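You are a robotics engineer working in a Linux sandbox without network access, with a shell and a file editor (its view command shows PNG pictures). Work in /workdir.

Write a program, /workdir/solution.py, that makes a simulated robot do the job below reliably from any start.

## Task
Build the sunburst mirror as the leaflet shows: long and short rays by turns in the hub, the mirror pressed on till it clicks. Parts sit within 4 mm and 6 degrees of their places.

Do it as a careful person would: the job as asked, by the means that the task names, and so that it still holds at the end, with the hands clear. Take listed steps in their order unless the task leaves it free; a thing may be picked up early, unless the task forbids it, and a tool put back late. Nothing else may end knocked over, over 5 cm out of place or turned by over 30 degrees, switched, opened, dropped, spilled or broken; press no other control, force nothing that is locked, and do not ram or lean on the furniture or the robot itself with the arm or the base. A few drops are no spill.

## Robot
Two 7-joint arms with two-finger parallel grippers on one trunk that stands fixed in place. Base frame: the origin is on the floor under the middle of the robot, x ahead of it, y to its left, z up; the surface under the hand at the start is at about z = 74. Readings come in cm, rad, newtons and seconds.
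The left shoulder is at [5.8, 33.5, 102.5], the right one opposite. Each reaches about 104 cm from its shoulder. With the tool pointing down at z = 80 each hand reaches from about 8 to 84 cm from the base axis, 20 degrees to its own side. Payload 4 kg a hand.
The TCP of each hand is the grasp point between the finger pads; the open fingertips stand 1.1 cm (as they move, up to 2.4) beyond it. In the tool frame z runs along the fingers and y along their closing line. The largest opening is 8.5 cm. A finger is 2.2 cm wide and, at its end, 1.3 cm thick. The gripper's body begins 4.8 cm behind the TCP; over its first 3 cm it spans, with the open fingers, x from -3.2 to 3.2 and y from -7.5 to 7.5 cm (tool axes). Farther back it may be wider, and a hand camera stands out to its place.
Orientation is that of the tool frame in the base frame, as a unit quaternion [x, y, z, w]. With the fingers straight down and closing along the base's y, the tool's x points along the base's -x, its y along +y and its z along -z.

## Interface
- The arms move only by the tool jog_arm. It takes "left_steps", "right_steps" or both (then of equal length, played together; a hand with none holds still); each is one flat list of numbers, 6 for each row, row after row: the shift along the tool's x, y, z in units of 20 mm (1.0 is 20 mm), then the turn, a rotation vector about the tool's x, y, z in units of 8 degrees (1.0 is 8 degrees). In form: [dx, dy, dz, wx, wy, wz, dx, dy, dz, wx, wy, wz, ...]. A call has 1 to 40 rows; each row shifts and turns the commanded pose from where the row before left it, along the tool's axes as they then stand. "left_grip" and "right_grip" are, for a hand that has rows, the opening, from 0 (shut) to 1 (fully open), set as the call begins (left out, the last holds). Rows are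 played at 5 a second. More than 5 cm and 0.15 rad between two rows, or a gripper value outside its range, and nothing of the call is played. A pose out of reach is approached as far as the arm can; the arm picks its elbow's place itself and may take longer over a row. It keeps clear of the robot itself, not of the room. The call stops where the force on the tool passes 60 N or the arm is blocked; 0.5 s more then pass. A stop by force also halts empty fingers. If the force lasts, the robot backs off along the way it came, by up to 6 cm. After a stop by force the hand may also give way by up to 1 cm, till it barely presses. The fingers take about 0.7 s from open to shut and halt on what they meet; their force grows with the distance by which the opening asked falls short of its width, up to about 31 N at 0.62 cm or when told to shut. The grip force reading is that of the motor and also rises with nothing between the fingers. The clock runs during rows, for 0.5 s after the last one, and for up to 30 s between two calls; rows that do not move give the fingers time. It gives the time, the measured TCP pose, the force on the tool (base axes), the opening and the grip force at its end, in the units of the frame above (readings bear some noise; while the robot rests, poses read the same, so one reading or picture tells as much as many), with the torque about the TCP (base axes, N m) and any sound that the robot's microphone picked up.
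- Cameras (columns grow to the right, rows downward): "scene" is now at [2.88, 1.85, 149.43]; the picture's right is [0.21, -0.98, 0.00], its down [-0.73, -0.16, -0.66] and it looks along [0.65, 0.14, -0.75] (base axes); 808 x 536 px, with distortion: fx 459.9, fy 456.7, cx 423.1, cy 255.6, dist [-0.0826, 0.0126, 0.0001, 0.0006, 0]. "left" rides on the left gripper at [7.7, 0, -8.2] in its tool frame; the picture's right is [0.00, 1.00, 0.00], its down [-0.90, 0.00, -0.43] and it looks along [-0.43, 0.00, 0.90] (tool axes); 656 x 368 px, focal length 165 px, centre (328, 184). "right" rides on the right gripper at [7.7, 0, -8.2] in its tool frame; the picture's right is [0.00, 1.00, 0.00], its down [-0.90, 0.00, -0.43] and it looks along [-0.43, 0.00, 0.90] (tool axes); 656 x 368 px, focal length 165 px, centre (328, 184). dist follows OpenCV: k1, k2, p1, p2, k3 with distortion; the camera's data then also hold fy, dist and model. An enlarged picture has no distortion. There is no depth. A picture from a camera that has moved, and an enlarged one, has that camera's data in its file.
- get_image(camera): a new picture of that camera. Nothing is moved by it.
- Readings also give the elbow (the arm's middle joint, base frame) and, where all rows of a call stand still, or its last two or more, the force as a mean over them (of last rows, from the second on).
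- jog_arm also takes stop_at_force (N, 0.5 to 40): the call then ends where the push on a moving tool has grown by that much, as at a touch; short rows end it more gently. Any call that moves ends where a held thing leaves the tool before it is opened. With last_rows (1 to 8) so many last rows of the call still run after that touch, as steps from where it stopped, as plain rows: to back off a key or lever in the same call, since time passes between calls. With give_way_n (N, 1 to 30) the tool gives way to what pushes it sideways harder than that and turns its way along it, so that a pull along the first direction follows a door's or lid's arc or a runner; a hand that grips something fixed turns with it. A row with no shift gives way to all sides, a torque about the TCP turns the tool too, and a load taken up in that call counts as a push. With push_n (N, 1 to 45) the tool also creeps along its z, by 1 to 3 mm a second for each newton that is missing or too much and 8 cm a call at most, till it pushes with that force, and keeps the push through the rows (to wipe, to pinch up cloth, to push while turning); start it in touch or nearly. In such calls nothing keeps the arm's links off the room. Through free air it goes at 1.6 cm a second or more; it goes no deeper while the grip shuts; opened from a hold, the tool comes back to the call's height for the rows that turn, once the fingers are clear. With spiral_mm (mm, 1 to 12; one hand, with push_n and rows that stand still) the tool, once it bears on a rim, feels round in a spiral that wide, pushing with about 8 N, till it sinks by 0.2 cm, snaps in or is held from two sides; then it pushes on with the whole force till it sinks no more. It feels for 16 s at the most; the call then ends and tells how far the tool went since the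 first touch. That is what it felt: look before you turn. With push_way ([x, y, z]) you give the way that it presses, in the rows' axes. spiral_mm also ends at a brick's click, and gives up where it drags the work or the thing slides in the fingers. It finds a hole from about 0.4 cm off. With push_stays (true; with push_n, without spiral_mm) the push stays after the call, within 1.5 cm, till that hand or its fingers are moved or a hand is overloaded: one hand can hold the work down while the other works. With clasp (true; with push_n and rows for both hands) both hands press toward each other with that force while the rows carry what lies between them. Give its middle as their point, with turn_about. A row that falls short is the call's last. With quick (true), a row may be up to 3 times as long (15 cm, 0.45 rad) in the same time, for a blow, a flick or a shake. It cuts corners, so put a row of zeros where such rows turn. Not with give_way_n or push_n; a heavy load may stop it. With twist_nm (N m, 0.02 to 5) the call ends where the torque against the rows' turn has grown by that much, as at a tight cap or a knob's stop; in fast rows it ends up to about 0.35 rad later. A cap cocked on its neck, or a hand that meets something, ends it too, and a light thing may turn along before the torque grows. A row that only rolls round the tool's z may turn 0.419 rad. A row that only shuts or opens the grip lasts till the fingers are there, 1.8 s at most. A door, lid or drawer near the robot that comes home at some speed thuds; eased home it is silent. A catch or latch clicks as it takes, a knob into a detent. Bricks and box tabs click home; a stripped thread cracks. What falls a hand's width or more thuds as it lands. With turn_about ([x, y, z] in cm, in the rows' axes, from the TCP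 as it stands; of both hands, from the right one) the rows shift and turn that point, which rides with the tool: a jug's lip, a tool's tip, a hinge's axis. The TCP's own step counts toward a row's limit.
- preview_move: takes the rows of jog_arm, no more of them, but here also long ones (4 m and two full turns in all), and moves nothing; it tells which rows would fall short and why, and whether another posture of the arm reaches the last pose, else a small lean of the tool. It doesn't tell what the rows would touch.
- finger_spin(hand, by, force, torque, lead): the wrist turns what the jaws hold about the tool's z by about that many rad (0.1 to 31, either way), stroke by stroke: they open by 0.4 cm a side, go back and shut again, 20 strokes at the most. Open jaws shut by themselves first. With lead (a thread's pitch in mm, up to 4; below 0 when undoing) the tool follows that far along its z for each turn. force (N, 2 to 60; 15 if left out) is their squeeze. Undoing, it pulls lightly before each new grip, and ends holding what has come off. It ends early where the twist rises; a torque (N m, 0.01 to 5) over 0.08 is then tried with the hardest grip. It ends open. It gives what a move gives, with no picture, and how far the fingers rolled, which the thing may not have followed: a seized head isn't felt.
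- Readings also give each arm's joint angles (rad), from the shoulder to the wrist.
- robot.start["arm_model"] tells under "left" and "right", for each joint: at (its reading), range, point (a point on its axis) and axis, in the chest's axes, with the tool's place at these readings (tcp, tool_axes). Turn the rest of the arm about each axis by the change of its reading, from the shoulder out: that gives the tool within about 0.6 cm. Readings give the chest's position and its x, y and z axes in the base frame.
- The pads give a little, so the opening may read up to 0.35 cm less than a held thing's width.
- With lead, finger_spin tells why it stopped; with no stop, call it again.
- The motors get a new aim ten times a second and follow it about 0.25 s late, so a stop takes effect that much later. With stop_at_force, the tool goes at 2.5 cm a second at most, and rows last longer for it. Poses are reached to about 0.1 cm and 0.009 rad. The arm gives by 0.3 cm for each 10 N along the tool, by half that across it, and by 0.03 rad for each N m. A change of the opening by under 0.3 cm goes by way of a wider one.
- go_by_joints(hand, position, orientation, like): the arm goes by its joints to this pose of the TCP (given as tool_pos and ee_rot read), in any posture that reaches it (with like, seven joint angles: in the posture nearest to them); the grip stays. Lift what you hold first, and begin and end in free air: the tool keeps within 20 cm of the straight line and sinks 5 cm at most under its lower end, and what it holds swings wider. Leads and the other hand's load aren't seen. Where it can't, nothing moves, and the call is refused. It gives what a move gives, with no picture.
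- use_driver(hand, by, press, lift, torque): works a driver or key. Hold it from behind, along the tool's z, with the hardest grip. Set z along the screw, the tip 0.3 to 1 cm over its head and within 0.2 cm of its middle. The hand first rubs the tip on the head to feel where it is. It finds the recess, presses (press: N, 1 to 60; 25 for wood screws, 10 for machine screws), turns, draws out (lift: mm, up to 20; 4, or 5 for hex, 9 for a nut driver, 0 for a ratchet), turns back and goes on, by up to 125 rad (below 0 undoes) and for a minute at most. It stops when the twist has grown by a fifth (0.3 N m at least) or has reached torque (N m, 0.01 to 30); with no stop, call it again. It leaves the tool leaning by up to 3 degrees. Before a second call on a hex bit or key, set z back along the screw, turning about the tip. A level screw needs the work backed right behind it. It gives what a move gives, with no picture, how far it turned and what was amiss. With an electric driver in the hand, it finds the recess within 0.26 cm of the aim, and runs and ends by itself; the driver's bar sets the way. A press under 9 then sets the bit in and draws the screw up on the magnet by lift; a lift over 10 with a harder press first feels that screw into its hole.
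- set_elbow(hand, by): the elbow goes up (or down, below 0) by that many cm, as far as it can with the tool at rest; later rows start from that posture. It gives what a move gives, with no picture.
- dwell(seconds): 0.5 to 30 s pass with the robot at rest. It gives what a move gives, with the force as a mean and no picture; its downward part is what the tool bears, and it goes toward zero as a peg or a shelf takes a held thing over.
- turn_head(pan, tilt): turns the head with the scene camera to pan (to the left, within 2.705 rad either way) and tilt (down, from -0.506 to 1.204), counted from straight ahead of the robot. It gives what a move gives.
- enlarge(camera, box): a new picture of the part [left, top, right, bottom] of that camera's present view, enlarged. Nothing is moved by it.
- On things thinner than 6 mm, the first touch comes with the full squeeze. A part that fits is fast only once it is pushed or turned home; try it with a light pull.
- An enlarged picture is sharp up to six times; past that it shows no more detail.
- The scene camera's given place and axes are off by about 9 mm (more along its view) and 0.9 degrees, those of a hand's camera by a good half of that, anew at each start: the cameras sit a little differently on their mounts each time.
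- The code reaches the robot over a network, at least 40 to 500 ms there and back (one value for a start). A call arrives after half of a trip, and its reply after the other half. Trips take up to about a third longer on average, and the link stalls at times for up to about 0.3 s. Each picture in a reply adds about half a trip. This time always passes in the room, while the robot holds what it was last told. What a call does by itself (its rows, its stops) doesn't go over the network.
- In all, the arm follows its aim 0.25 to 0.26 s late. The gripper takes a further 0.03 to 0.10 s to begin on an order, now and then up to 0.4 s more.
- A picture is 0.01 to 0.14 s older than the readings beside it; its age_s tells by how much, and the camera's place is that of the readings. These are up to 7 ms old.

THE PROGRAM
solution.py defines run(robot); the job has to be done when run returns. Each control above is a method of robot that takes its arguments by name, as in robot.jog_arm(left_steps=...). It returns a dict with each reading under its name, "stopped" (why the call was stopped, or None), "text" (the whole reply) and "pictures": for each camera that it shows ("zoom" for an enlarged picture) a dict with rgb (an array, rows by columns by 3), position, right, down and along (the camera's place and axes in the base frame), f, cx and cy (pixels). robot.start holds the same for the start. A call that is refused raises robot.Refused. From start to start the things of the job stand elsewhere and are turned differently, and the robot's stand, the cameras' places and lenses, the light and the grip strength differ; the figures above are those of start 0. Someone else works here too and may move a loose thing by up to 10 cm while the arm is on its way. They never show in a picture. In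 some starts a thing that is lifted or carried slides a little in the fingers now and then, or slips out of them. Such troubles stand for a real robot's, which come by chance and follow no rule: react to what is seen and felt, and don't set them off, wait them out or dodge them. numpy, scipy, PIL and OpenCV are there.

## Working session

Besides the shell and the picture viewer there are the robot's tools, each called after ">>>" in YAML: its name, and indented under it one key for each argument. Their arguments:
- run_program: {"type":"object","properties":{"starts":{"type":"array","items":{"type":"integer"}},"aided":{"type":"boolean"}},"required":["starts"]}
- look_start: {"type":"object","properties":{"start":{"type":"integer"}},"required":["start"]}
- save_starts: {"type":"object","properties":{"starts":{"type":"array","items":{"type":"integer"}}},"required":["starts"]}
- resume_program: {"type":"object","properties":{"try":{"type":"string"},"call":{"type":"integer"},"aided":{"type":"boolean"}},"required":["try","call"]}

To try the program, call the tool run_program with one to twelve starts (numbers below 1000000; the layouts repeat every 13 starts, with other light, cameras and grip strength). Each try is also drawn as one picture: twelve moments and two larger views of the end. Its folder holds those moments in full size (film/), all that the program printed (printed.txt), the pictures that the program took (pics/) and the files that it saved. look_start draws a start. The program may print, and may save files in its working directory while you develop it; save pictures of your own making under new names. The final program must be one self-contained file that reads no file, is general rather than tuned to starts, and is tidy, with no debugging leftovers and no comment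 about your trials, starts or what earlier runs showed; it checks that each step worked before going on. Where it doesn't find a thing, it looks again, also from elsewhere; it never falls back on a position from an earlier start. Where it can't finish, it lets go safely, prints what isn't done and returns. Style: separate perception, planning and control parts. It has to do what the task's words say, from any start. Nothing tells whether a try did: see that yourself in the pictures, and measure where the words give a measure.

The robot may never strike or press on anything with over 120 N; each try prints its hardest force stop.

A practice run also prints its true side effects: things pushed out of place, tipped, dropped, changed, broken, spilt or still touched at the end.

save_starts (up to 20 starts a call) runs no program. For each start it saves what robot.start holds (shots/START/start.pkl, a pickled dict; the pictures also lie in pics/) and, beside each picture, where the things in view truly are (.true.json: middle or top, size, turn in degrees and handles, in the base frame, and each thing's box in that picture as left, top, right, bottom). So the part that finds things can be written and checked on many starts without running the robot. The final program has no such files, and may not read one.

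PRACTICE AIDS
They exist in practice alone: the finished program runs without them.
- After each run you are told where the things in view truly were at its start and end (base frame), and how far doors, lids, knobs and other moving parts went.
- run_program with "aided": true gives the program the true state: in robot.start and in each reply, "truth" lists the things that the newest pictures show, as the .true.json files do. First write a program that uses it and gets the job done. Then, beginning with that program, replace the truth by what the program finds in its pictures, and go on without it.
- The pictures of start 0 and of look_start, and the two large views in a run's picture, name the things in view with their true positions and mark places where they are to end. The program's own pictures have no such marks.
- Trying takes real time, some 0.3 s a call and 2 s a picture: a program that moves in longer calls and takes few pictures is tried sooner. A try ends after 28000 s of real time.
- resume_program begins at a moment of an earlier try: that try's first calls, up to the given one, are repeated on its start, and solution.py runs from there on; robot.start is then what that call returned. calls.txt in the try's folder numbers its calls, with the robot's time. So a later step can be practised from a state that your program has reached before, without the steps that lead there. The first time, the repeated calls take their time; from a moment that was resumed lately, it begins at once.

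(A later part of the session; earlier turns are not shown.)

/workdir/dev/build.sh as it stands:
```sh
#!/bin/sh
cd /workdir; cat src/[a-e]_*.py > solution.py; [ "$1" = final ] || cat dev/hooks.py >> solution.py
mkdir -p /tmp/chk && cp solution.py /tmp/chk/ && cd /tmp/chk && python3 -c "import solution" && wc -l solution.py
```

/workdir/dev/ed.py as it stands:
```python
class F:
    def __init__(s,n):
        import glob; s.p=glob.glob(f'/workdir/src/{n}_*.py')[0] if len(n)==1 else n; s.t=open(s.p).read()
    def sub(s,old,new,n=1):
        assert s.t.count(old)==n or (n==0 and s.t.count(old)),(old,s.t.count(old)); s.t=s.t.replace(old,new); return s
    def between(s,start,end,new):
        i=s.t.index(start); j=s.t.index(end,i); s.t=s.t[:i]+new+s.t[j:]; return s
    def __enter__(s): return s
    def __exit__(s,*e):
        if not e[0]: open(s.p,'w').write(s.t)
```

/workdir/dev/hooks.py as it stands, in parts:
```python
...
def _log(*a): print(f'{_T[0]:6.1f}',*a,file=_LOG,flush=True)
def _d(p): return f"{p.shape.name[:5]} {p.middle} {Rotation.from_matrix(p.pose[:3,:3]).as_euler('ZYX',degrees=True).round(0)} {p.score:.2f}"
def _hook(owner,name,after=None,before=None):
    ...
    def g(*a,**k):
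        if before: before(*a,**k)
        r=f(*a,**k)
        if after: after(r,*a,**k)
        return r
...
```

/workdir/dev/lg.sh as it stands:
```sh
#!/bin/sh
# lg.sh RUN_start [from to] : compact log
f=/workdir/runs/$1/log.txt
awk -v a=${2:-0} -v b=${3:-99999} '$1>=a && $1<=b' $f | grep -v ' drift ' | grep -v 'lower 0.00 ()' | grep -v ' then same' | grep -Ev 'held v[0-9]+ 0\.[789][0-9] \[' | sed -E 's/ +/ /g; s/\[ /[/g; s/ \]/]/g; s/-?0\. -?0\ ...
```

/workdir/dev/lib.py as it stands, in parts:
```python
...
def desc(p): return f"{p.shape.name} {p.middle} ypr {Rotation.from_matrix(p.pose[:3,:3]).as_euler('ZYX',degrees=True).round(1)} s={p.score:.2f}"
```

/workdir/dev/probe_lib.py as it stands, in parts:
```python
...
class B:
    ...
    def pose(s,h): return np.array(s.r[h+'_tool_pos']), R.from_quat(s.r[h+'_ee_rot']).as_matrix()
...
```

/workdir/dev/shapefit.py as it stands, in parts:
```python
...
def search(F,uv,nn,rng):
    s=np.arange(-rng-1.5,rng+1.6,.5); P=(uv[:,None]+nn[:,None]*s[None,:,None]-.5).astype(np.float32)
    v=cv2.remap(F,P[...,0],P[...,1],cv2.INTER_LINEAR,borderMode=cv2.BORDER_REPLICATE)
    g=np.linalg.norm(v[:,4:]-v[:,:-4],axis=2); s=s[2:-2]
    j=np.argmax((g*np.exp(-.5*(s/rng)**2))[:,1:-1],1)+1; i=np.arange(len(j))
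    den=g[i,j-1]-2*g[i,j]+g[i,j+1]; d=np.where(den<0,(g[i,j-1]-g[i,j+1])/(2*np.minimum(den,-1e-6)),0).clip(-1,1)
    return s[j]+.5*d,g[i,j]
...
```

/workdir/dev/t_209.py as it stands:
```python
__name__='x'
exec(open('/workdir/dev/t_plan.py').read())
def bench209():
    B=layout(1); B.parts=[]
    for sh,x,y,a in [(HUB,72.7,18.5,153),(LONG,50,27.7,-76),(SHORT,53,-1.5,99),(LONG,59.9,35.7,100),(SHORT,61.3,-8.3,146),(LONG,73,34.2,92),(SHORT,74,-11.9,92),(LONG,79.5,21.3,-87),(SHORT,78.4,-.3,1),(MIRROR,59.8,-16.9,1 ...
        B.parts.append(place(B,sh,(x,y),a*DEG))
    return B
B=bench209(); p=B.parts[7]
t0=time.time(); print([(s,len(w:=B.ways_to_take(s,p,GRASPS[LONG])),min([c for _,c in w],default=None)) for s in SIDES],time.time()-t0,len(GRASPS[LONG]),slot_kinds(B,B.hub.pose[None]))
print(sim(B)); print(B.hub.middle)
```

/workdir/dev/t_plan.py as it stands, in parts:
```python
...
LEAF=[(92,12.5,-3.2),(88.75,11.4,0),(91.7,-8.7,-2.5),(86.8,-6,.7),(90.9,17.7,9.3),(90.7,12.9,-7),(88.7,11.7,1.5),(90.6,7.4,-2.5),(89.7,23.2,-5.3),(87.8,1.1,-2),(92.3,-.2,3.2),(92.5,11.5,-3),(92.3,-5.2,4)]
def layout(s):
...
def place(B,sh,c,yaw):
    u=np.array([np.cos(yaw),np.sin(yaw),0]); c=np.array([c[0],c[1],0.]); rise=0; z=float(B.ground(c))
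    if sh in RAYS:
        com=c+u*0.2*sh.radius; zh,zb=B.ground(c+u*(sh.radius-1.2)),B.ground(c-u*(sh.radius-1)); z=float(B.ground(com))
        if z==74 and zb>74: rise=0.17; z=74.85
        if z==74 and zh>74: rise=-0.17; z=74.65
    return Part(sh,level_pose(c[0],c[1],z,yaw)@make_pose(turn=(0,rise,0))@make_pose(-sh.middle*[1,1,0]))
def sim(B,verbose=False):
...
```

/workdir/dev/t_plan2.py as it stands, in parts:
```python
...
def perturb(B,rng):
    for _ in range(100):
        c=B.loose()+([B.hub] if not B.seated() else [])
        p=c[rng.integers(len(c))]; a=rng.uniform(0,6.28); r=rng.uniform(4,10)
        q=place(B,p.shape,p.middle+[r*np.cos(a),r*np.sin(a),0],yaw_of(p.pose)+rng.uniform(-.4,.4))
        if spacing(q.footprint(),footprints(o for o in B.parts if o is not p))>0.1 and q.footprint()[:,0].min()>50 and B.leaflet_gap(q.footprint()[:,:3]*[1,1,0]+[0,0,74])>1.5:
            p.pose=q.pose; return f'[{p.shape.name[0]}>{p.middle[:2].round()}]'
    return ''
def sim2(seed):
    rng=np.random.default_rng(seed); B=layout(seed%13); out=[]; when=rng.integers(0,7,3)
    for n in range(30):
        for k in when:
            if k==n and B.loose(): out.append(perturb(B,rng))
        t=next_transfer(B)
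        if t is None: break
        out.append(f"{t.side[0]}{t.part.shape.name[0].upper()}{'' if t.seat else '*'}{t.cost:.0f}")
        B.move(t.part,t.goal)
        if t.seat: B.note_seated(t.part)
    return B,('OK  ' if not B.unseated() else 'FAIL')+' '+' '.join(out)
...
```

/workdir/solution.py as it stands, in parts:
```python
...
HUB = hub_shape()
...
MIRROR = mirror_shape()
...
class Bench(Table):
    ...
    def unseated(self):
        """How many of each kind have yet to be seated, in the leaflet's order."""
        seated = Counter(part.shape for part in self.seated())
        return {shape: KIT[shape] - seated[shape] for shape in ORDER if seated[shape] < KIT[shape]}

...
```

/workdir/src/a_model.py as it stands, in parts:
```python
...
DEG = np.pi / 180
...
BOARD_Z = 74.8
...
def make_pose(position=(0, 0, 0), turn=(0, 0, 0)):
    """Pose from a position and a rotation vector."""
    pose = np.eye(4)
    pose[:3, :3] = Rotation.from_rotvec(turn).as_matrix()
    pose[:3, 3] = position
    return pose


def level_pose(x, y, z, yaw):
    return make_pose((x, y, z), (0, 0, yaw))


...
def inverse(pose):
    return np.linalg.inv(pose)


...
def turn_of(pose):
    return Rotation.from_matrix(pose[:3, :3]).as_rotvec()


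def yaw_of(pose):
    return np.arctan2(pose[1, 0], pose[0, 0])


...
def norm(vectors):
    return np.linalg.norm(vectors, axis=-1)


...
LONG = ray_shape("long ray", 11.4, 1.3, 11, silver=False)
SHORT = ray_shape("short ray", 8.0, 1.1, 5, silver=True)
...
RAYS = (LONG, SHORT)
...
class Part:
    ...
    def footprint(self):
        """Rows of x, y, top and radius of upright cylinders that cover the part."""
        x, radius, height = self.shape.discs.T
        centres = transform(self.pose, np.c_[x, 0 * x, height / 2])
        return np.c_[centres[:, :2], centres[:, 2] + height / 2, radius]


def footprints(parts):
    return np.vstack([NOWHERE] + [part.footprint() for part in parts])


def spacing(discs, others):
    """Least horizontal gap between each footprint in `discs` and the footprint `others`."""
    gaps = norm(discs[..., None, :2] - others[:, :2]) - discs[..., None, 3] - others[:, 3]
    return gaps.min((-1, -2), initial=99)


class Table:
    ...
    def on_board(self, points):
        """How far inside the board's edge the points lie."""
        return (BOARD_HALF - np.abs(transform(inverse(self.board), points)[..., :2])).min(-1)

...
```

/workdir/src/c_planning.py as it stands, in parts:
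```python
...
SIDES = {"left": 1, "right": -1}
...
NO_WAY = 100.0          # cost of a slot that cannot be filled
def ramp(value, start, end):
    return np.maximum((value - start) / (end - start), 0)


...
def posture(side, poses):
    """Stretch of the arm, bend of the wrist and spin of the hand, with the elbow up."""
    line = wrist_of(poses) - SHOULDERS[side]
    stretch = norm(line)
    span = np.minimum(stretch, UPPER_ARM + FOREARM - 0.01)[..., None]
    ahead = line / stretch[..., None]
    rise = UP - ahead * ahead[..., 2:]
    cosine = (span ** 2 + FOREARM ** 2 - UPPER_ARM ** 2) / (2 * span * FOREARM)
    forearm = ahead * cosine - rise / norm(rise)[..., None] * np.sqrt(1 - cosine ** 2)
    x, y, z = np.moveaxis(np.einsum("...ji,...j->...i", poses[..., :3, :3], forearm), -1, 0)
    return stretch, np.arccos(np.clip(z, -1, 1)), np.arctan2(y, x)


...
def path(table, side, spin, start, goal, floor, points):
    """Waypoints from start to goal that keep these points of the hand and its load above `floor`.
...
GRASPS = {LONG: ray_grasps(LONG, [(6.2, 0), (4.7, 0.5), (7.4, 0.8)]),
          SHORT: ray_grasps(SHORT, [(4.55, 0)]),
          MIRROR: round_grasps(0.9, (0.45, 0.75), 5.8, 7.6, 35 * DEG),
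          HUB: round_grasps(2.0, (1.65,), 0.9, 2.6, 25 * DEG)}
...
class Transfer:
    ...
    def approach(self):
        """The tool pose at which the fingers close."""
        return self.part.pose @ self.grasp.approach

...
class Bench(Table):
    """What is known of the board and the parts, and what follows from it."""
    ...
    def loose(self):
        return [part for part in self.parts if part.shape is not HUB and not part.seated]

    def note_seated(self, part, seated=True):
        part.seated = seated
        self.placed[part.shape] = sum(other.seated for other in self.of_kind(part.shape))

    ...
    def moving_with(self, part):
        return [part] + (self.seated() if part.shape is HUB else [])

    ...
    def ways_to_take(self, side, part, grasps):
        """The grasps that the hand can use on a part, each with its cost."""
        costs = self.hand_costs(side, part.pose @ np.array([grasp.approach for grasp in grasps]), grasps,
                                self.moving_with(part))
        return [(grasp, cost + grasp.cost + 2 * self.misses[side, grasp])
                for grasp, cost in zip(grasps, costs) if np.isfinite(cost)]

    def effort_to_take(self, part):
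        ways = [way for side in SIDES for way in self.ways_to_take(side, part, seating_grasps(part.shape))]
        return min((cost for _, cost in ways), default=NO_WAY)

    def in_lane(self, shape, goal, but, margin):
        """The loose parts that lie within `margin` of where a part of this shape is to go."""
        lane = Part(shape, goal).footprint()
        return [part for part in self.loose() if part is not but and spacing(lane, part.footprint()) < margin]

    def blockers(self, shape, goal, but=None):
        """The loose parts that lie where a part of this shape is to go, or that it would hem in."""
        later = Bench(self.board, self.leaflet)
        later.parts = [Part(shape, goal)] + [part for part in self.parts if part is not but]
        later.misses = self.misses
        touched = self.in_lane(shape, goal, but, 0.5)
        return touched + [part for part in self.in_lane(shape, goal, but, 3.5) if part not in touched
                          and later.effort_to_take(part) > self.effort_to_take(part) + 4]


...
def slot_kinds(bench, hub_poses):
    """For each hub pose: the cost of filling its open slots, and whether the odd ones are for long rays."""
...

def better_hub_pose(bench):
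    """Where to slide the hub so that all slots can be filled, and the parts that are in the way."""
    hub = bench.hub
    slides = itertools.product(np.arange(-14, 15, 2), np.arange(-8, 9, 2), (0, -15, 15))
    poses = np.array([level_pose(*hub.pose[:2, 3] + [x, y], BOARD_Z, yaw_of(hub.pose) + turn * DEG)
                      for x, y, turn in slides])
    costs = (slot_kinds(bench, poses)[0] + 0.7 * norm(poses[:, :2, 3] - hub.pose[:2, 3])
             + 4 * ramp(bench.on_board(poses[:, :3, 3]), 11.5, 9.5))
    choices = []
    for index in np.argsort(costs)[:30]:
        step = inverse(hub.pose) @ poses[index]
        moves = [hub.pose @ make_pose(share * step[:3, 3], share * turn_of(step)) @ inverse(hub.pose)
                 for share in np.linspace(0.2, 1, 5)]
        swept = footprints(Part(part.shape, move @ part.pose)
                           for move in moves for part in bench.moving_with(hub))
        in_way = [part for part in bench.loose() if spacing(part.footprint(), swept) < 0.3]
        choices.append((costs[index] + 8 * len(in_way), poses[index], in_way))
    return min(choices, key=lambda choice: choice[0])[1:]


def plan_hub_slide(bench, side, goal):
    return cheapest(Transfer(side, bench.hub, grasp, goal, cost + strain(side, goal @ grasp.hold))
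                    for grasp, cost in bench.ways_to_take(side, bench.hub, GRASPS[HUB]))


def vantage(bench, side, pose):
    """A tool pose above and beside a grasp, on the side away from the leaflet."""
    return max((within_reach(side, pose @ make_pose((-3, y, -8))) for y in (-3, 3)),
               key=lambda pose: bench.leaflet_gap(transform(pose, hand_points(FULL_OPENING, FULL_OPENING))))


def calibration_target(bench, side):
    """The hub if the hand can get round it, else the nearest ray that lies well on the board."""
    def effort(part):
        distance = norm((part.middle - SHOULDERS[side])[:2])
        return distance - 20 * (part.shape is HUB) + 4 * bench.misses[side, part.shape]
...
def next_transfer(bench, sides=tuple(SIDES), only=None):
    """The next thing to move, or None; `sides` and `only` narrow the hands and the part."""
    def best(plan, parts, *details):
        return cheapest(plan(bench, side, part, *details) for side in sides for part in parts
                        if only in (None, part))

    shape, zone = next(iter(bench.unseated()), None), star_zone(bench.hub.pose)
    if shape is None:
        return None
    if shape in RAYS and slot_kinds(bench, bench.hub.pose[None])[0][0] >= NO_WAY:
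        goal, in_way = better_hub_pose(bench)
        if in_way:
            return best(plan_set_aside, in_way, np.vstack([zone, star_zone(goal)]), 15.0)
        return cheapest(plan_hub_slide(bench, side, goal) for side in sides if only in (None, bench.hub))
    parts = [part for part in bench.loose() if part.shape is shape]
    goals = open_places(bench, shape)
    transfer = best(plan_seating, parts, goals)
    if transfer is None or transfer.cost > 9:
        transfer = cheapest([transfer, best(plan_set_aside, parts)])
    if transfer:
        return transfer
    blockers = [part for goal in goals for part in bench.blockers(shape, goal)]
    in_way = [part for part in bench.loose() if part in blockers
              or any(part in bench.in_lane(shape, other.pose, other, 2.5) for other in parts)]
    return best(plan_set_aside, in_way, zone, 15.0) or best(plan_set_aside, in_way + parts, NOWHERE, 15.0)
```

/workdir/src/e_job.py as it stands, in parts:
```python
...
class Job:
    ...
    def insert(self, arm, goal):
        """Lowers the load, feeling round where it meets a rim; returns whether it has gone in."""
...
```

```bash
cd /workdir && cat > /tmp/e1.py <<'E'
import sys; sys.path.insert(0,'/workdir/dev')
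from ed import F
with F('c') as f:
    f.between('''    def effort_to_take(self, part):''','''    def in_lane(''','''    def imagined(self, parts):
        """The same bench with other parts on it."""
        bench = Bench(self.board, self.leaflet)
        bench.parts, bench.misses = parts, self.misses
        return bench

    def effort_to_take(self, part):
        return min((cost + 5 * (not grasp.seats) for side in SIDES
                    for grasp, cost in self.ways_to_take(side, part, GRASPS[part.shape])), default=NO_WAY)

    def shut_in_by(self, fixed):
        """The loose parts that these others keep the fingers from."""
        return [part for part in self.loose() if spacing(part.footprint(), footprints(fixed)) < 4.5
                and self.imagined(fixed).effort_to_take(part) >= NO_WAY
                and self.imagined([]).effort_to_take(part) < NO_WAY]

''')
    f.sub('''        later = Bench(self.board, self.leaflet)
        later.parts = [Part(shape, goal)] + [part for part in self.parts if part is not but]
        later.misses = self.misses
''','''        later = self.imagined([Part(shape, goal)] + [part for part in self.parts if part is not but])
''')
    f.between('''def better_hub_pose(bench):''','''def plan_hub_slide(''','''def better_hub_pose(bench):
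    """Where to slide the hub so that all slots can be filled and no part is shut in.

    Returns that pose and the parts that are in the way, or None if the hub had best stay.
    """
    hub, star = bench.hub, bench.moving_with(bench.hub)
    shut_in = bench.shut_in_by(star)
    staying = slot_kinds(bench, hub.pose[None])[0][0]
    if staying < NO_WAY and not shut_in:
        return None
    slides = itertools.product(np.arange(-14, 15, 2), np.arange(-8, 9, 2), (0, -15, 15))
    poses = np.array([level_pose(*hub.pose[:2, 3] + [x, y], BOARD_Z, yaw_of(hub.pose) + turn * DEG)
                      for x, y, turn in slides])
    costs = (slot_kinds(bench, poses)[0] + 0.7 * norm(poses[:, :2, 3] - hub.pose[:2, 3])
             + 4 * ramp(bench.on_board(poses[:, :3, 3]), 11.5, 9.5))
    least, best = staying + NO_WAY * len(shut_in) - 10, None
    for index in np.argsort(costs)[:120]:
        if costs[index] >= least:
            break
        step = inverse(hub.pose) @ poses[index]
        moves = [hub.pose @ make_pose(share * step[:3, 3], share * turn_of(step)) @ inverse(hub.pose)
                 for share in np.linspace(0.2, 1, 5)]
        stages = [[Part(part.shape, move @ part.pose) for part in star] for move in moves]
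        swept = footprints(itertools.chain(*stages))
        in_way = [part for part in bench.loose() if spacing(part.footprint(), swept) < 0.3]
        if any(part in shut_in for part in in_way):
            continue
        still_shut_in = [part for part in bench.shut_in_by(stages[-1]) if part not in in_way]
        cost = costs[index] + 8 * len(in_way) + NO_WAY * len(still_shut_in)
        if cost < least:
            least, best = cost, (poses[index], in_way)
    return best


''')
    f.sub('''    if shape in RAYS and slot_kinds(bench, bench.hub.pose[None])[0][0] >= NO_WAY:
        goal, in_way = better_hub_pose(bench)
''','''    slide = better_hub_pose(bench)
    if slide:
        goal, in_way = slide
''')
E
python3 /tmp/e1.py; python3 dev/t_209.py
cat >> dev/t_209.py <<'E'
B=bench209()
for i,(x,y,a) in zip((1,3,5),[(65.9,21.9,153),(69.3,11.6,-117),(76.1,25.3,63)]):
    B.parts[i].pose=place(B,LONG,(x,y),a*DEG).pose; B.note_seated(B.parts[i])
t0=time.time(); r=better_hub_pose(B); print(r and (r[0][:2,3],yaw_of(r[0])/DEG,r[1]),time.time()-t0)
print(sim(B)); print(B.hub.middle)
E
python3 dev/t_209.py | tail -3; for d in runs/023_start4[03469]; do grep " inspect" $d/log.txt | tail -2 | cut -c1-200; done
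```

```text
[('left', 23, np.float64(5.360967036376847)), ('right', 0, None)] 0.020659685134887695 460 (array([2.43]), array([0]))
OK   13s lL0 lL0 lL*10 lL1 lL1 lS0 lS1 lS4 rS*5 lS0 lM1
[72.7 18.5 75.8]
(array([70.7, 18.5]), np.float64(153.0), []) 0.25749754905700684
OK   4s lH*0 lL3 lS0 lS1 lS4 rS*5 lS0 lM1
[70.7 18.5 75.8]
 579.9  inspect v112 ['S 0.01 1 0.90', 'S 0.03 1 0.90', 'S 0.12 1 0.85', 'S 0.03 0 0.87', 'L 0.06 0 0.91', 'L 0.11 0 0.93', 'L 0.11 1 0.94', 'L 0.09 1 0.91']
 631.5  inspect v123 ['S 0.05 1 0.89', 'S 0.03 1 0.90', 'S 0.12 1 0.77', 'S 0.08 1 0.81', 'M 0.02 0 0.74', 'L 0.10 0 0.91', 'L 0.10 1 0.94', 'L 0.15 1 0.95', 'L 0.07 1 0.91']
 644.2  inspect v123 ['S 0.06 1 0.86', 'S 0.04 0 0.87', 'S 0.08 1 0.87', 'L 0.20 0 0.82', 'L 0.02 1 0.91', 'L 0.08 0 0.84', 'L 0.13 0 0.80', 'S 0.08 0 0.88']
 700.0  inspect v134 ['S 0.06 1 0.83', 'S 0.05 0 0.86', 'S 0.07 1 0.85', 'M 0.02 0 0.70', 'L 0.22 0 0.83', 'L 0.02 2 0.89', 'L 0.06 1 0.87', 'L 0.16 1 0.87', 'S 0.06 0 0.85']
 591.3  inspect v110 ['L 0.08 0 0.89', 'L 0.03 0 0.92', 'S 0.04 1 0.88', 'S 0.07 1 0.88', 'S 0.08 0 0.90', 'L 0.05 1 0.78', 'L 0.11 0 0.80', 'S 0.11 1 0.83']
 643.4  inspect v121 ['L 0.07 1 0.97', 'L 0.06 0 0.91', 'S 0.11 1 0.80', 'S 0.07 0 0.92', 'S 0.08 0 0.87', 'M 0.07 0 0.66', 'L 0.05 1 0.90', 'L 0.13 0 0.92', 'S 0.11 1 0.82']
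 575.3  inspect v113 ['S 0.14 0 0.87', 'S 0.08 0 0.92', 'S 0.03 0 0.87', 'L 0.07 1 0.81', 'L 0.08 0 0.92', 'L 0.13 0 0.89', 'L 0.05 0 0.93', 'S 0.03 0 0.95']
 628.0  inspect v124 ['S 0.13 0 0.84', 'S 0.06 0 0.89', 'S 0.05 1 0.82', 'M 0.04 0 0.67', 'L 0.07 1 0.79', 'L 0.09 0 0.93', 'L 0.09 0 0.88', 'L 0.05 0 0.94', 'S 0.02 0 0.93']
 608.2  inspect v116 ['S 0.08 0 0.88', 'S 0.07 1 0.90', 'S 0.04 0 0.90', 'S 0.04 0 0.92', 'L 0.06 0 0.86', 'L 0.04 0 0.93', 'L 0.05 0 0.87', 'L 0.07 1 0.92']
 657.4  inspect v127 ['S 0.12 1 0.83', 'S 0.09 2 0.84', 'S 0.06 0 0.91', 'S 0.08 0 0.90', 'M 0.01 0 0.71', 'L 0.03 0 0.81', 'L 0.01 0 0.77', 'L 0.02 0 0.88', 'L 0.13 0 0.93']
```

```bash
cd /workdir && sed -i 's/c=B.loose()+(\[B.hub\] if not B.seated() else \[\])/c=B.loose()+([B.hub]*5 if not B.seated() else [])/; s/when=rng.integers(0,7,3)/when=[0,*rng.integers(0,9,1)]/' dev/t_plan2.py && export OMP_NUM_THREADS=1 OPENBLAS_NUM_THREADS=1 && (timeout 560 python3 dev/t_plan2.py 0 60 > /tmp/p2a.txt & timeout 560 python3 dev/t_plan2.py 60 120 > /tmp/p2b.txt; wait); cat /tmp/p2[ab].txt | wc -l; grep -h FAIL /tmp/p2[ab].txt | cut -c1-220; echo; grep -hE "[LS][0-9]+ .*H\*" /tmp/p2[ab].txt | cut -c1-160
```

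```text
120
9 FAIL [h>[62. 17.]] lH*0 lL0 lL0 [s>[ 85. -10.]] lL1 lL6 rS1 lS2 rS2
11 FAIL [l>[87. 21.]] lL0 [l>[63. 29.]] lL0 lL1
13 FAIL [l>[88. 47.]] lL0 lL0 lL1 lS*3
16 FAIL [l>[62. 30.]] lH*0 lL0 lL0 lL1 [l>[88. 32.]]
21 FAIL [h>[60. 25.]] lH*0 lL0 [l>[90. 52.]] lL0 lL0
64 FAIL [h>[65. -1.]] lL0 lL0 lL1 rS*4 [l>[89. 32.]]
113 FAIL [l>[59. 35.]] lL0 lL0 [s>[ 81. -12.]] lL1 lL6 rS0 lS2
/workdir/src/c_planning.py:49: RuntimeWarning: invalid value encountered in sqrt
  forearm = ahead * cosine - rise / norm(rise)[..., None] * np.sqrt(1 - cosine ** 2)
/workdir/src/c_planning.py:49: RuntimeWarning: invalid value encountered in sqrt
  forearm = ahead * cosine - rise / norm(rise)[..., None] * np.sqrt(1 - cosine ** 2)
```

```bash
cd /workdir && for d in runs/01[2-9]_start* runs/02[0-3]_start*; do [ -f $d/log.txt ] || continue; python3 - $d <<'E'
import sys,re
L=open(sys.argv[1]+'/log.txt').read().split('\n')
board=[l for l in L if 'BOARD' in l]
for i,l in enumerate(L):
    if 'SETBACK' in l and re.search('has moved|not where it was seen',l):
        pre=[x for x in L[:i] if 'PLAN' in x][-1:]
        post=[x for x in L[i:i+8] if 'review' in x][:1]
        f=lambda s:re.sub(r' +',' ',s)
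        a=re.search(r'(long|short|mirro|hub) +\[[^\]]*\] \[ *-?\d+',pre[0]).group(0) if pre else ''
        b=re.findall(r'\+(?:long|short|mirro|hub) +\[[^\]]*\] \[ *-?\d+',post[0]) if post else ''
        print(sys.argv[1][5:],f(l)[:7],f(l).split(': ')[-1][:22],'|',f(a),'->',f(' '.join(b)))
E
done
```

```text
012_start0  122.0  the long ray has moved | long [64.81 33.34 75.5 ] [105 -> +long [63.55 40.45 75.5 ] [104
012_start0  159.5  the hub has moved | long [53.08 27.26 75.65] [116 -> 
012_start0  278.9  the hub has moved | long [58.35 20.49 75.5 ] [60 -> 
013_start2  259.9  the hub has moved | long [73.24 28.72 75.5 ] [-115 -> 
015_start10  516.6  the short ray has move | short [ 73.34 -16. 75.5 ] [-87 -> +long [99.4 -1.08 76.06] [-87 +short [ 72.48 -10.42 75.5 ] [-84 +short [99.07 0.99 76.36] [86 +short [99.39 -1.63 74.7 ] [-167 +short [98.13 10.05 75.63] [-41
015_start11  453.6  the short ray has move | short [53.38 -2.16 75.79] [113 -> +short [53.68 -2.19 75.3 ] [113 +long [101.12 10.15 74.7 ] [-110 +short [99.09 21.59 75.91] [-34 +short [103.23 14.28 74.7 ] [158 +short [100.88 11.83 74.7 ] [-131
015_start12  231.2  the long ray has moved | long [66.88 12.34 75.5 ] [ 5 -> +long [61.12 5.92 75.5 ] [15 +long [100.64 -7.19 75.01] [-112 +short [99.18 -4.39 76.35] [85 +short [99.55 5.19 74.7 ] [-67 +short [93.78 12.65 74.92] [138
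015_start9  287.3  the long ray has moved | long [75.23 22.25 75.5 ] [68 -> +long [97.59 2.81 74.7 ] [59 +long [94.95 -0.28 75.61] [-99 +short [52.26 -8.89 74.7 ] [99 +short [97.7 -1.21 74.7 ] [-48 +short [97.79 17.61 75.66] [12 +short [93.99 10.84 75.84] [-41 +short [93.68 1.61 76.5 ] [-124 +long [70.36 19.17 75.5 ] [66 +short [93.24 11.26 76.53] [82
016_start15  36.4 S the hub is not where i |  -> +short [ 55.91 -20.62 75.5 ] [-96
016_start18  47.5 S the hub is not where i |  -> 
016_start18  81.0 S the hub is not where i |  -> 
016_start18  114.9  the hub is not where i |  -> 
016_start18  150.8  the hub is not where i |  -> 
016_start18  186.4  the long ray is not wh |  -> 
016_start18  223.2  the hub is not where i |  -> 
016_start18  260.2  the long ray is not wh |  -> 
016_start18  294.6  the hub is not where i |  -> +long [64.91 29.7 75.5 ] [-148 +short [54.39 -4.62 75.37] [-171
016_start18  330.3  the long ray is not wh |  -> +long [64.91 29.7 75.5 ] [-148 +short [54.39 -4.62 75.37] [-171
021_start35  995.6  the hub has moved | short [ 76.46 -13.03 75.5 ] [-61 -> +long [60.88 3.16 75.5 ] [-120 +long [71.22 6.87 75.5 ] [-22 +short [58.78 8.03 75.5 ] [-164 +hub [64.3 9.77 75.8 ] [19 +long [57.78 13.32 75.5 ] [151 +short [62.62 15.33 75.5 ] [105
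021_start39  149.2  the long ray has moved | long [64.97 32.95 75.5 ] [105 -> +long [59.28 38.19 75.5 ] [85 +long [53.37 27.05 75.6 ] [114
022_start126  139.3  the long ray has moved | long [66.04 29.24 75.5 ] [86 -> +long [59.67 29.47 75.5 ] [62
022_start126  465.1  the short ray has move | short [52.02 -8.82 74.78] [99 -> +short [52.02 -8.82 74.78] [100
022_start34  140.7  the long ray has moved | long [57.09 44.33 75.5 ] [-88 -> +long [58.7 41.77 75.5 ] [-90
022_start35  263.1  the long ray has moved | long [75.29 22.25 75.5 ] [68 -> +long [79.55 14.31 75.5 ] [91
022_start42  378.4  the short ray has move | short [ 54.09 -10.3 75.37] [-141 -> +short [ 53.94 -10.39 75.47] [-140
022_start48  199.4  the long ray has moved | long [66.09 29.18 75.5 ] [86 -> +long [66.86 20.53 75.5 ] [89
023_start43  38.3 S the hub is not where i |  -> +long [75.37 24.22 75.5 ] [-169 +short [72.01 -8.99 75.5 ] [-86 +short [61.25 -0.82 75.5 ] [152 +short [54. -7.09 75.5 ] [89
023_start46  344.6  the short ray has move | short [58.27 -4.42 75.5 ] [-5 -> +short [ 58.83 -11.56 75.5 ] [51
023_start50  149.4  the long ray has moved | long [59.4 21.12 75.5 ] [96 -> +long [65.93 17.68 75.5 ] [104
023_start51  194.4  the long ray has moved | long [66.83 12.41 75.5 ] [5 -> +long [63.97 19.89 75.5 ] [-11
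```

```bash
cd /workdir && sed -i 's/    span = np.minimum(stretch, UPPER_ARM + FOREARM - 0.01)\[..., None\]/    span = np.clip(stretch, UPPER_ARM - FOREARM + 0.01, UPPER_ARM + FOREARM - 0.01)[..., None]/' src/c_planning.py && cat > dev/t_far.py <<'E'
__name__='x'
exec(open('/workdir/dev/t_plan.py').read())
import sys
def table(lay,sh):
    B=layout(lay); B.parts=[]; by=B.board[1,3]
    print('layout',lay,sh.name,'board y',by,'leaflet',LEAF[lay])
    for x in (78,80,82,84):
        row=[]
        for y in by+np.arange(-30,31,6):
            bad=0; rolled=0
            for a in range(0,360,15):
                p=place(B,sh,(x,y),a*DEG)
                ways=[w for s in SIDES for w in B.ways_to_take(s,p,GRASPS[sh])]
                bad+=not ways; rolled+=bool(ways) and min(abs(g.approach[2,1]) for g,_ in ways)>0.05
            row.append(f'{bad:2d}/{rolled:<2d}')
        print(x,' '.join(row))
for lay,sh in ((9,SHORT),(9,LONG),(3,SHORT),(8,LONG),(12,SHORT)): table(lay,sh)
E
python3 dev/t_far.py; python3 - <<'E'
import sys; sys.argv=['x']
exec(open('/workdir/dev/t_plan2.py').read())
B,s=sim2(113); print(s); print([desc(p) for p in B.loose()], desc(B.hub))
E
```

```text
layout 9 short ray board y 4.5 leaflet (87.8, 1.1, -2)
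78  0/0   0/1   0/0   0/0   0/2   0/0   0/0   0/0   0/2   0/2   0/2 
80  0/4   0/4   0/2   0/2   0/2   0/2   0/2   0/4   0/4   0/4   0/2 
82  0/4   0/4   0/4   0/2   0/2   0/2   0/4   0/4   0/4   0/4   0/6 
84  0/6   0/8   2/2   0/4   2/4   2/2   0/4   0/5   0/8   0/6   0/6 
layout 9 long ray board y 4.5 leaflet (87.8, 1.1, -2)
78  0/0   0/0   0/0   0/0   0/2   0/0   0/0   0/0   0/1   0/0   0/2 
80  0/4   0/4   0/2   0/2   0/2   0/2   0/2   0/2   0/4   0/4   0/2 
82  0/4   0/4   0/4   0/2   0/2   0/2   0/2   0/4   0/4   0/4   0/6 
84  0/6   0/6   0/4   0/4   2/0   2/2   0/4   0/4   0/8   0/6   0/6 
layout 3 short ray board y 7.0 leaflet (86.8, -6, 0.7)
78  0/2   0/0   0/0   0/0   0/2   0/0   0/0   0/0   0/0   0/2   0/2 
80  0/4   0/4   0/2   0/2   0/2   0/2   0/2   0/4   0/4   0/2   0/4 
82  0/4   0/4   0/4   0/2   0/2   0/2   0/4   0/4   0/4   0/6   0/6 
84  0/8   0/5   0/4   2/2   2/4   1/3   2/2   0/8   0/7   0/6   0/6 
layout 8 long ray board y 19.5 leaflet (89.7, 23.2, -5.3)
78  0/0   0/0   0/2   0/0   0/0   0/0   0/0   0/2   0/1   0/1   0/2 
80  0/2   0/2   0/2   0/2   0/2   0/4   0/4   0/2   0/4   0/4   0/4 
82  0/2   0/2   0/2   0/2   0/4   0/4   0/4   0/6   0/6   0/4   0/6 
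84  0/4   2/2   2/0   0/4   0/4   0/6   0/6   0/6   0/6   0/8   0/6 
layout 12 short ray board y -0.5 leaflet (92.3, -5.2, 4)
78  0/2   0/0   0/0   0/0   0/0   0/2   0/0   0/0   0/0   0/2   0/2 
80  0/4   0/4   0/4   0/2   0/2   0/2   0/2   0/2   0/4   0/4   0/4 
82  0/6   0/4   0/4   0/4   0/2   0/2   0/2   0/4   0/4   0/4   0/6 
84  0/6   0/8   0/8   2/2   2/2   2/4   2/2   1/3   0/6   0/8   0/6 
FAIL [l>[59. 35.]] lL0 lL0 [s>[ 81. -12.]] lL1 lL6 rS0 lS2
['short ray [ 80.93 -12.29  75.5 ] ypr [-88.5   0.    0. ] s=0.00', 'short ray [ 78.7 -11.6  75.5] ypr [-98.   0.   0.] s=0.00', 'mirror [ 64.1 -26.3  75.6] ypr [113.   0.   0.] s=0.00'] hub [63.7  9.2 75.8] ypr [-40.   0.   0.] s=0.00
```

```bash
cd /workdir && dev/build.sh && cat >> solution.py <<'E'
Bench.blockers=lambda s,shape,goal,but=None: s.in_lane(shape,goal,but,0.5)
_bh=better_hub_pose; _H=[]
def better_hub_pose(b):
    if list(b.unseated())==[MIRROR]:
        if not _H: _H.append(level_pose(*b.hub.pose[:2,3]+[-3,3],BOARD_Z,yaw_of(b.hub.pose)+15*DEG))
        if len(_H)==1 and norm(_H[0][:2,3]-b.hub.pose[:2,3])>2: return _H[0],[]
    return _bh(b)
_hook(Job,'slide_hub',lambda r,s,a,g:(_log('SLID HUB to',g[:2,3],yaw_of(g)/DEG,'now',_d(s.bench.hub)),_H and _H.append(0)))
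E
```

```text
2066 solution.py
```

>>> run_program:
  starts: [209,207]

```text
start 209: the program ran to its end; ended at 1542 s after 779 calls; force stops 0; side effects: none; picture: runs/026_start209/film.png
truly, at the start (base frame, cm): sunburst hub middle [65.7, 16.1, 75.9], turned 150.0 degrees; long ray middle [50.0, 27.7, 75.0], turned -76.0 degrees; short ray middle [53.0, -1.5, 75.0], turned 99.0 degrees; long ray middle [59.9, 35.7, 75.8], turned 100.0 degrees; short ray middle [61.3, -8.3, 75.8], turned 146.0 degrees; long ray middle [73.0, 34.2, 75.8], turned 92.0 degrees; short ray middle [74.0, -11.9, 75.8], turned 92.0 degrees; long ray middle [79.5, 21.3, 75.8], turned -87.0 degrees; short ray middle [78.4, -0.3, 75.8], turned 1.0 degrees; round mirror middle [59.8, -16.9, 75.6], turned 110.0 degrees
truly, at the end (base frame, cm): sunburst hub middle [62.8, 18.8, 75.9], turned 165.0 degrees; long ray middle [64.9, 26.1, 75.8], turned 72.0 degrees; short ray middle [57.7, 15.8, 75.8], turned -147.0 degrees; long ray middle [55.5, 20.9, 75.8], turned 163.0 degrees; short ray middle [65.7, 13.7, 75.8], turned -60.0 degrees; long ray middle [61.0, 11.4, 75.8], turned -103.0 degrees; short ray middle [67.9, 21.7, 75.8], turned 27.0 degrees; long ray middle [70.1, 16.7, 75.8], turned -18.0 degrees; short ray middle [59.9, 23.9, 75.8], turned 117.0 degrees; round mirror middle [62.8, 18.8, 77.1], turned 108.0 degrees
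Setback: the long ray slipped out of the left hand.
Setback: the left arm was held up.
Setback: the left arm was held up.
Setback: the left arm was held up.
Setback: the left arm was held up.
Setback: the left arm was held up.
Setback: the left arm was held up.
Setback: the left arm was held up.
Setback: the left arm was held up.
Setback: the left arm was held up.
Setback: the fingers did not close on the hub.
Done: the mirror has clicked and all parts sit within 2.9 mm and 3.1 degrees of their places.

start 207: the program ran to its end; ended at 723 s after 408 calls; force stops 0; side effects: none; picture: runs/026_start207/film.png
truly, at the start (base frame, cm): sunburst hub middle [69.5, -0.5, 75.9], turned -90.0 degrees; long ray middle [59.1, 27.5, 75.8], turned 79.0 degrees; short ray middle [61.1, -23.4, 75.8], turned -2.0 degrees; long ray middle [66.8, 12.2, 75.8], turned 5.0 degrees; short ray middle [64.3, -15.6, 75.8], turned 96.0 degrees; long ray middle [73.0, 24.2, 75.8], turned 92.0 degrees; short ray middle [72.8, -13.9, 75.8], turned -99.0 degrees; long ray middle [80.0, 27.3, 75.8], turned -89.0 degrees; short ray middle [76.5, -26.3, 75.8], turned 112.0 degrees; round mirror middle [65.0, -34.1, 75.6], turned 46.0 degrees; sunburst mirror project board middle [69.5, -0.5, 74.4], turned -90.0 degrees
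truly, at the end (base frame, cm): sunburst hub middle [66.5, 2.5, 75.9], turned -77.0 degrees; long ray middle [59.2, 0.7, 75.8], turned -166.0 degrees; short ray middle [69.7, 7.4, 75.8], turned 55.0 degrees; long ray middle [65.0, 9.8, 75.8], turned 100.0 degrees; short ray middle [63.5, -2.6, 75.8], turned -119.0 degrees; long ray middle [74.0, 4.0, 75.8], turned 10.0 degrees; short ray middle [71.5, -0.7, 75.8], turned -34.0 degrees; long ray middle [68.3, -5.0, 75.8], turned -77.0 degrees; short ray middle [61.6, 5.6, 75.8], turned 146.0 degrees; round mirror middle [66.5, 2.5, 77.1], turned 40.0 degrees
Done: the mirror has clicked and all parts sit within 2.8 mm and 3.2 degrees of their places.
```

```bash
cd /workdir && W=190 dev/lg.sh 026_start209 | grep -E "hub|SETBACK|SLID|!" | grep -vE "hover|go_by" | head -42; echo; W=190 dev/lg.sh 026_start207 | grep -E "PLAN.*hub|SLID HUB|inspect" | tail -6; grep -B1 -m2 "held up" runs/026_start209/log.txt | cut -c1-220
```

```text
 59.8 CAL hub [65.72 16.02 75.8] [15. ] 0.86 [-0.05 0.12 -1.68] [0.03 0.19 -0.15]
 114.0 CAL hub [65.74 16.11 75.8] [15. ] 0.85 [-0.27 -0.25 -0.75] [-0.39 0.34 -0.21]
 349.9 ! jog_arm left ['stopped in row 7 (left hand): the held thing left the tool; the commanded pose is now the measured one'] [0.4, -1.7, -0.4]
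 349.9 SETBACK <run_path>.Setback: the long ray slipped out of the left hand
 395.3 SETBACK <run_path>.Setback: the left arm was held up
 468.2 held v77 0.90 SLID [-0.08 0.01 -0.] [0.06 3.03 -0.03]
 481.4 SETBACK <run_path>.Setback: the left arm was held up
 493.2 held v81 0.91 SLID [0.05 -0.02 0.06] [0.13 2.15 0.18]
 568.2 SETBACK <run_path>.Setback: the left arm was held up
 647.7 SETBACK <run_path>.Setback: the left arm was held up
 659.5 held v105 0.91 SLID [0.03 0.01 0.1] [0.09 1.98 -0.15]
 722.3 held v112 0.74 SLID [0.11 -0.01 -0.] [0. 0. 0.1]
 736.3 SETBACK <run_path>.Setback: the left arm was held up
 748.2 held v116 0.73 SLID [0.12 ] [-0. ]
 816.9 SETBACK <run_path>.Setback: the left arm was held up
 828.1 held v127 0.90 SLID [0.05 -0.02 -0.42] [0.02 -1.69 0.13]
 892.6 held v134 0.90 SLID [0.14 -0.01 -0.53] [-0.17 -3. 0.01]
 905.1 SETBACK <run_path>.Setback: the left arm was held up
 911.3 ! jog_arm left ['stopped in row 24 (left hand): the held thing left the tool; the commanded pose is now the measured one'] [-0.5, -0.4, 0.7]
 958.3 SETBACK <run_path>.Setback: the left arm was held up
1149.4 SETBACK <run_path>.Setback: the left arm was held up
1271.9 held v203 0.82 SLID [0.21 -0.01 -0.24] [0.11 0.86 0.11]
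1398.0 PLAN v227 left hub [65.76 15.85 75.8] [16. ] 0.86 -> aside [62.76 18.85 75.8] 31 cost 0.0 grasp [0. 0. 4.07] roll 0.00
1421.1 SETBACK <run_path>.Setback: the fingers did not close on the hub
1430.1 PLAN v231 left hub [65.72 15.83 75.8] [16. ] 0.86 -> aside [62.76 18.85 75.8] 31 cost 0.0 grasp [0. 0. 4.07] roll 0.00
1454.2 took v233 1.01 hub [65.8 15.75 75.8] [16. ] 0.85 off [-0.27 -0. 0.47]
1468.7 SLID HUB to [62.76 18.85] 31.42559134798761 now hub [62.84 18.69 75.8] [30. ] 0.81
1526.9 ! jog_arm left ['heard: snap'] [1.6, 0.3, -0.1]

 525.3 inspect v98 ['S 0.06 1 0.93', 'S 0.03 1 0.93', 'S 0.07 1 0.92', 'L 0.06 0 0.83', 'L 0.10 1 0.92', 'L 0.07 0 0.79', 'L 0.10 1 0.83']
 624.2 inspect v117 ['S 0.03 1 0.94', 'S 0.08 1 0.90', 'S 0.02 1 0.88', 'S 0.07 0 0.80', 'L 0.20 1 0.77', 'L 0.08 1 0.90', 'L 0.05 1 0.89', 'L 0.12 2 0.75']
 628.7 PLAN v120 left hub [69.6 -0.64 75.8] [1. ] 0.86 -> aside [66.6 2.36 75.8] 16 cost 0.2 grasp [-0.48 0. 4.24] roll 0.00
 659.6 inspect v123 ['S 0.12 2 0.94', 'S 0.05 3 0.88', 'S 0.08 3 0.87', 'S 0.31 5 0.85', 'L 0.05 2 0.83', 'L 0.09 0 0.84', 'L 0.28 1 0.77', 'L 0.19 1 0.52']
 659.6 SLID HUB to [66.6 2.36] 15.668013029132336 now hub [66.65 2.39 75.8] [13. ] 0.81
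 717.9 inspect v136 ['S 0.07 2 0.94', 'S 0.10 2 0.91', 'S 0.15 3 0.87', 'S 0.14 2 0.86', 'M 0.02 0 0.73', 'L 0.13 2 0.87', 'L 0.05 1 0.92', 'L 0.28 2 0.63', 'L 0.25 2 0.83']
 395.3    drift left [-0.34  0.12  0.28] 0.008 at [72.79 11.88 78.71] [64.32  0.87  2.85] [0.592, 1.103, 0.754, 1.086, -0.869, 1.03, -2.421]
 395.3 SETBACK <run_path>.Setback: the left arm was held up
--
 481.4    drift left [-0.34  0.25  0.2 ] 0.006 at [72.5  12.04 79.24] [57.59  0.45  2.66] [0.358, 0.911, 0.199, 1.391, -0.588, 0.494, -2.402]
 481.4 SETBACK <run_path>.Setback: the left arm was held up
```

```bash
cd /workdir && awk '$1>=325 && $1<=482' runs/026_start209/log.txt | sed -E 's/ +/ /g; s/\[ /[/g; s/ \]/]/g' | grep -v "lower 0.00 ()" | cut -c1-190; grep -B1 "held up" runs/026_start209/log.txt | grep drift | sed -E 's/ +/ /g' | cut -c1-110; grep -E "39[0-5]\.[0-9] s|39[0-5] s" runs/026_start209/calls.txt | cut -c1-250 | head; head -3 runs/026_start209/calls.txt | cut -c1-200
```

```text
 330.5 drift left [0.23 -0.18 -0.24] 0.007 at [75.17 21.5 86.04] [66.31 1.12 1.45] [0.176, 1.03, 0.457, 0.916, -0.827, 1.234, -1.264]
 332.9 drift left [-0.18 0.46 0.24] 0.009 at [79.26 21.31 82.43] [69.84 1.2 1.49] [0.12, 1.18, 0.45, 0.672, -0.836, 1.3, -1.346]
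 334.3 then same long [79.56 21.17 75.5] [-87. -0. -0.] 0.85
 338.8 drift left [-0.14 0.47 0.22] 0.003 at [79.27 21.34 81.01] [69.68 1.18 1.48] [0.124, 1.187, 0.443, 0.705, -0.841, 1.258, -1.319]
 347.2 shut 1.48
 347.2 took v58 1.48 long [79.73 21.21 75.57] [-88. -0. 4.] 0.88 off [-0.4 -0.12 0.41]
 349.9 ! jog_arm left ['stopped in row 7 (left hand): the held thing left the tool; the commanded pose is now the measured one'] [0.4, -1.7, -0.4]
 349.9 SETBACK <run_path>.Setback: the long ray slipped out of the left hand
 354.4 review [59, 60] -long [79.73 21.21 75.57] [-88. -0. 4.] 0.16; +long [76.85 21.64 75.5] [-39. -0. 0.] 0.90
 354.4 PLAN v61 left long [76.85 21.64 75.5] [-39. -0. 0.] 0.90 -> seat [72.31 12.14 75.5] -31 cost 0.8 grasp [5.9 0. 2.85] x[-0.98 0. -0.21] roll 0.00
 366.9 drift left [-0.18 0.29 0.37] 0.004 at [77.14 21.4 82.15] [67.55 1.07 2.53] [0.351, 1.115, 0.707, 0.867, -0.813, 1.199, -2.229]
 368.3 then same long [76.93 21.48 75.5] [-39. -0. 0.] 0.92
 373.2 drift left [-0.23 0.23 0.32] 0.005 at [77.09 21.36 80.64] [67.3 1.04 2.53] [0.36, 1.134, 0.721, 0.888, -0.843, 1.176, -2.201]
 381.4 shut 1.41
 381.4 took v63 1.41 long [76.9 21.34 75.5] [-38. -0. 0.] 0.85 off [-0.27 0.02 0.45]
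 384.1 drift left [-0.28 0.26 0.43] 0.005 at [72.81 11.88 80.71] [64.58 0.91 2.85] [0.586, 1.082, 0.771, 1.058, -0.855, 1.082, -2.438]
 385.5 held v64 0.85 [-0.01 0.01 -0.] [0. -0. -0.06]
 388.1 drift left [-0.27 0.11 0.26] 0.005 at [72.82 11.87 80.71] [64.59 0.91 2.85] [0.588, 1.084, 0.77, 1.054, -0.855, 1.08, -2.44]
 390.1 held v66 0.84 [-0.01 0.01 0.] [-0. -0. -0.07]
 390.1 hover [0.16 -0.02 1.05] hub [65.75 16.02] 14.5
 392.7 drift left [-0.27 0.14 0.17] 0.007 at [72.8 11.88 78.71] [64.33 0.87 2.85] [0.585, 1.11, 0.754, 1.066, -0.867, 1.045, -2.428]
 392.7 held v68 0.84 [0.01 0.01 0.] [0. -0. -0.12]
 392.7 hover [0.07 -0.01 1.31] hub [65.75 16.01] 14.5
 395.3 drift left [-0.34 0.12 0.28] 0.008 at [72.79 11.88 78.71] [64.32 0.87 2.85] [0.592, 1.103, 0.754, 1.086, -0.869, 1.03, -2.421]
 395.3 SETBACK <run_path>.Setback: the left arm was held up
 406.8 held v70 0.80 [-0.1 -0.01 -0.] [-0. 0. 0.09]
 409.7 drift left [-0.18 -0.15 0.36] 0.005 at [70.94 7.79 80.71] [66.51 1.07 -2.08] [0.387, 1.056, -0.155, 0.918, 0.351, 1.07, 2.011]
 414.5 lower 0.58 () stop
 425.9 drift left [0.11 0.19 0.32] 0.002 at [33. 55. 92.] [40.25 0.87 0.] [-0.138, 0.293, 0.693, 2.016, -0.236, 0.915, 0.286]
 428.5 ! go_by_joints right [] [0.4, -0.5, 0.2]
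 428.5 PLAN v74 left long [70.38 7.44 75.5] [30. 0. 0.] 0.88 -> seat [72.28 12.25 75.5] -30 cost 0.9 grasp [5.61 0. 2.91] x[-0.93 0. -0.37] roll 0.00
 443.0 drift left [-0.16 -0.07 0.29] 0.001 at [70.55 7.29 82.21] [63.89 0.94 -1.87] [0.311, 1.045, -0.513, 1.058, 0.908, 1.087, 1.635]
 443.0 then same long [70.61 7.36 75.5] [30. -0. 0.] 0.85
 447.9 drift left [-0.32 -0.14 0.19] 0.001 at [70.53 7.32 80.7] [63.69 0.91 -1.86] [0.304, 1.068, -0.529, 1.075, 0.942, 1.068, 1.604]
 455.1 shut 1.4
 455.1 took v76 1.4 long [70.59 7.39 75.5] [30. -0. 0.] 0.89 off [-0.28 0.01 0.36]
 466.8 drift left [-0.32 -0.2 0.41] 0.01 at [72.57 12.09 80.77] [59.32 0.58 2.74] [0.41, 0.913, 0.288, 1.307, -0.564, 0.637, -2.466]
 468.2 held v77 0.90 SLID [-0.08 0.01 -0.] [0.06 3.03 -0.03]
 475.6 drift left [-0.56 0.19 0.27] 0.005 at [72.52 12.12 81.09] [57.78 0.49 2.67] [0.36, 0.876, 0.204, 1.398, -0.578, 0.515, -2.41]
 478.8 held v79 0.90 [-0. 0.02 0.] [-0. -0. -0.15]
 478.8 hover [0.47 0.14 1.17] hub [65.74 16.02] 14.5
 481.4 drift left [-0.34 0.25 0.2] 0.006 at [72.5 12.04 79.24] [57.59 0.45 2.66] [0.358, 0.911, 0.199, 1.391, -0.588, 0.494, -2.402]
 481.4 SETBACK <run_path>.Setback: the left arm was held up
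 395.3 drift left [-0.34 0.12 0.28] 0.008 at [72.79 11.88 78.71] [64.32 0.87 2.85] [0.592, 1.103, 0.754, 1.086
 481.4 drift left [-0.34 0.25 0.2 ] 0.006 at [72.5 12.04 79.24] [57.59 0.45 2.66] [0.358, 0.911, 0.199, 1.391,
 568.2 drift left [-0.28 0.24 0.28] 0.008 at [71.44 12.68 78.87] [63.06 0.84 2.86] [0.412, 0.997, 0.305, 1.134
 647.7 drift left [-0.32 0.27 0.3 ] 0.009 at [71.34 12.75 79.09] [57.98 0.52 2.71] [0.375, 0.908, 0.237, 1.388
 736.3 drift left [-0.41 0.22 0.2 ] 0.004 at [72.3 12.16 79.09] [54.98 0.3 2.41] [0.251, 0.887, 0.026, 1.508, 
 816.9 drift left [-0.43 0.24 0.19] 0.005 at [73.56 11.46 78.55] [65.23 0.9 2.87] [0.351, 1.038, 0.164, 1.03, 
 905.1 drift left [-0.31 0.2 0.27] 0.007 at [73.66 11.36 78.96] [62.05 0.69 2.8 ] [0.356, 0.981, 0.185, 1.183,
 958.3 drift left [-0.24 0.19 0.41] 0.002 at [72.95 11.69 78.81] [70.82 1.35 2.93] [0.337, 1.204, 0.094, 0.604
1149.4 drift left [-0.44 0.03 0.27] 0.001 at [71.88 17.67 78.97] [58.12 0.58 -2.28] [0.042, 0.99, -0.543, 1.35
194 390.1 s jog_arm
195 390.4 s enlarge
196 391.0 s enlarge
197 392.7 s jog_arm
198 393.0 s enlarge
199 393.5 s enlarge
200 395.3 s jog_arm
689 1391.1 s jog_arm
690 1392.2 s jog_arm
691 1392.5 s enlarge
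1 7.5 s go_by_joints
2 15.6 s go_by_joints
3 16.9 s turn_head
```

>>> save_starts:
  starts: [209]

```text
shots/209: start.pkl, pics/000_scene.true.json, pics/000_right.true.json, pics/000_left.true.json
```

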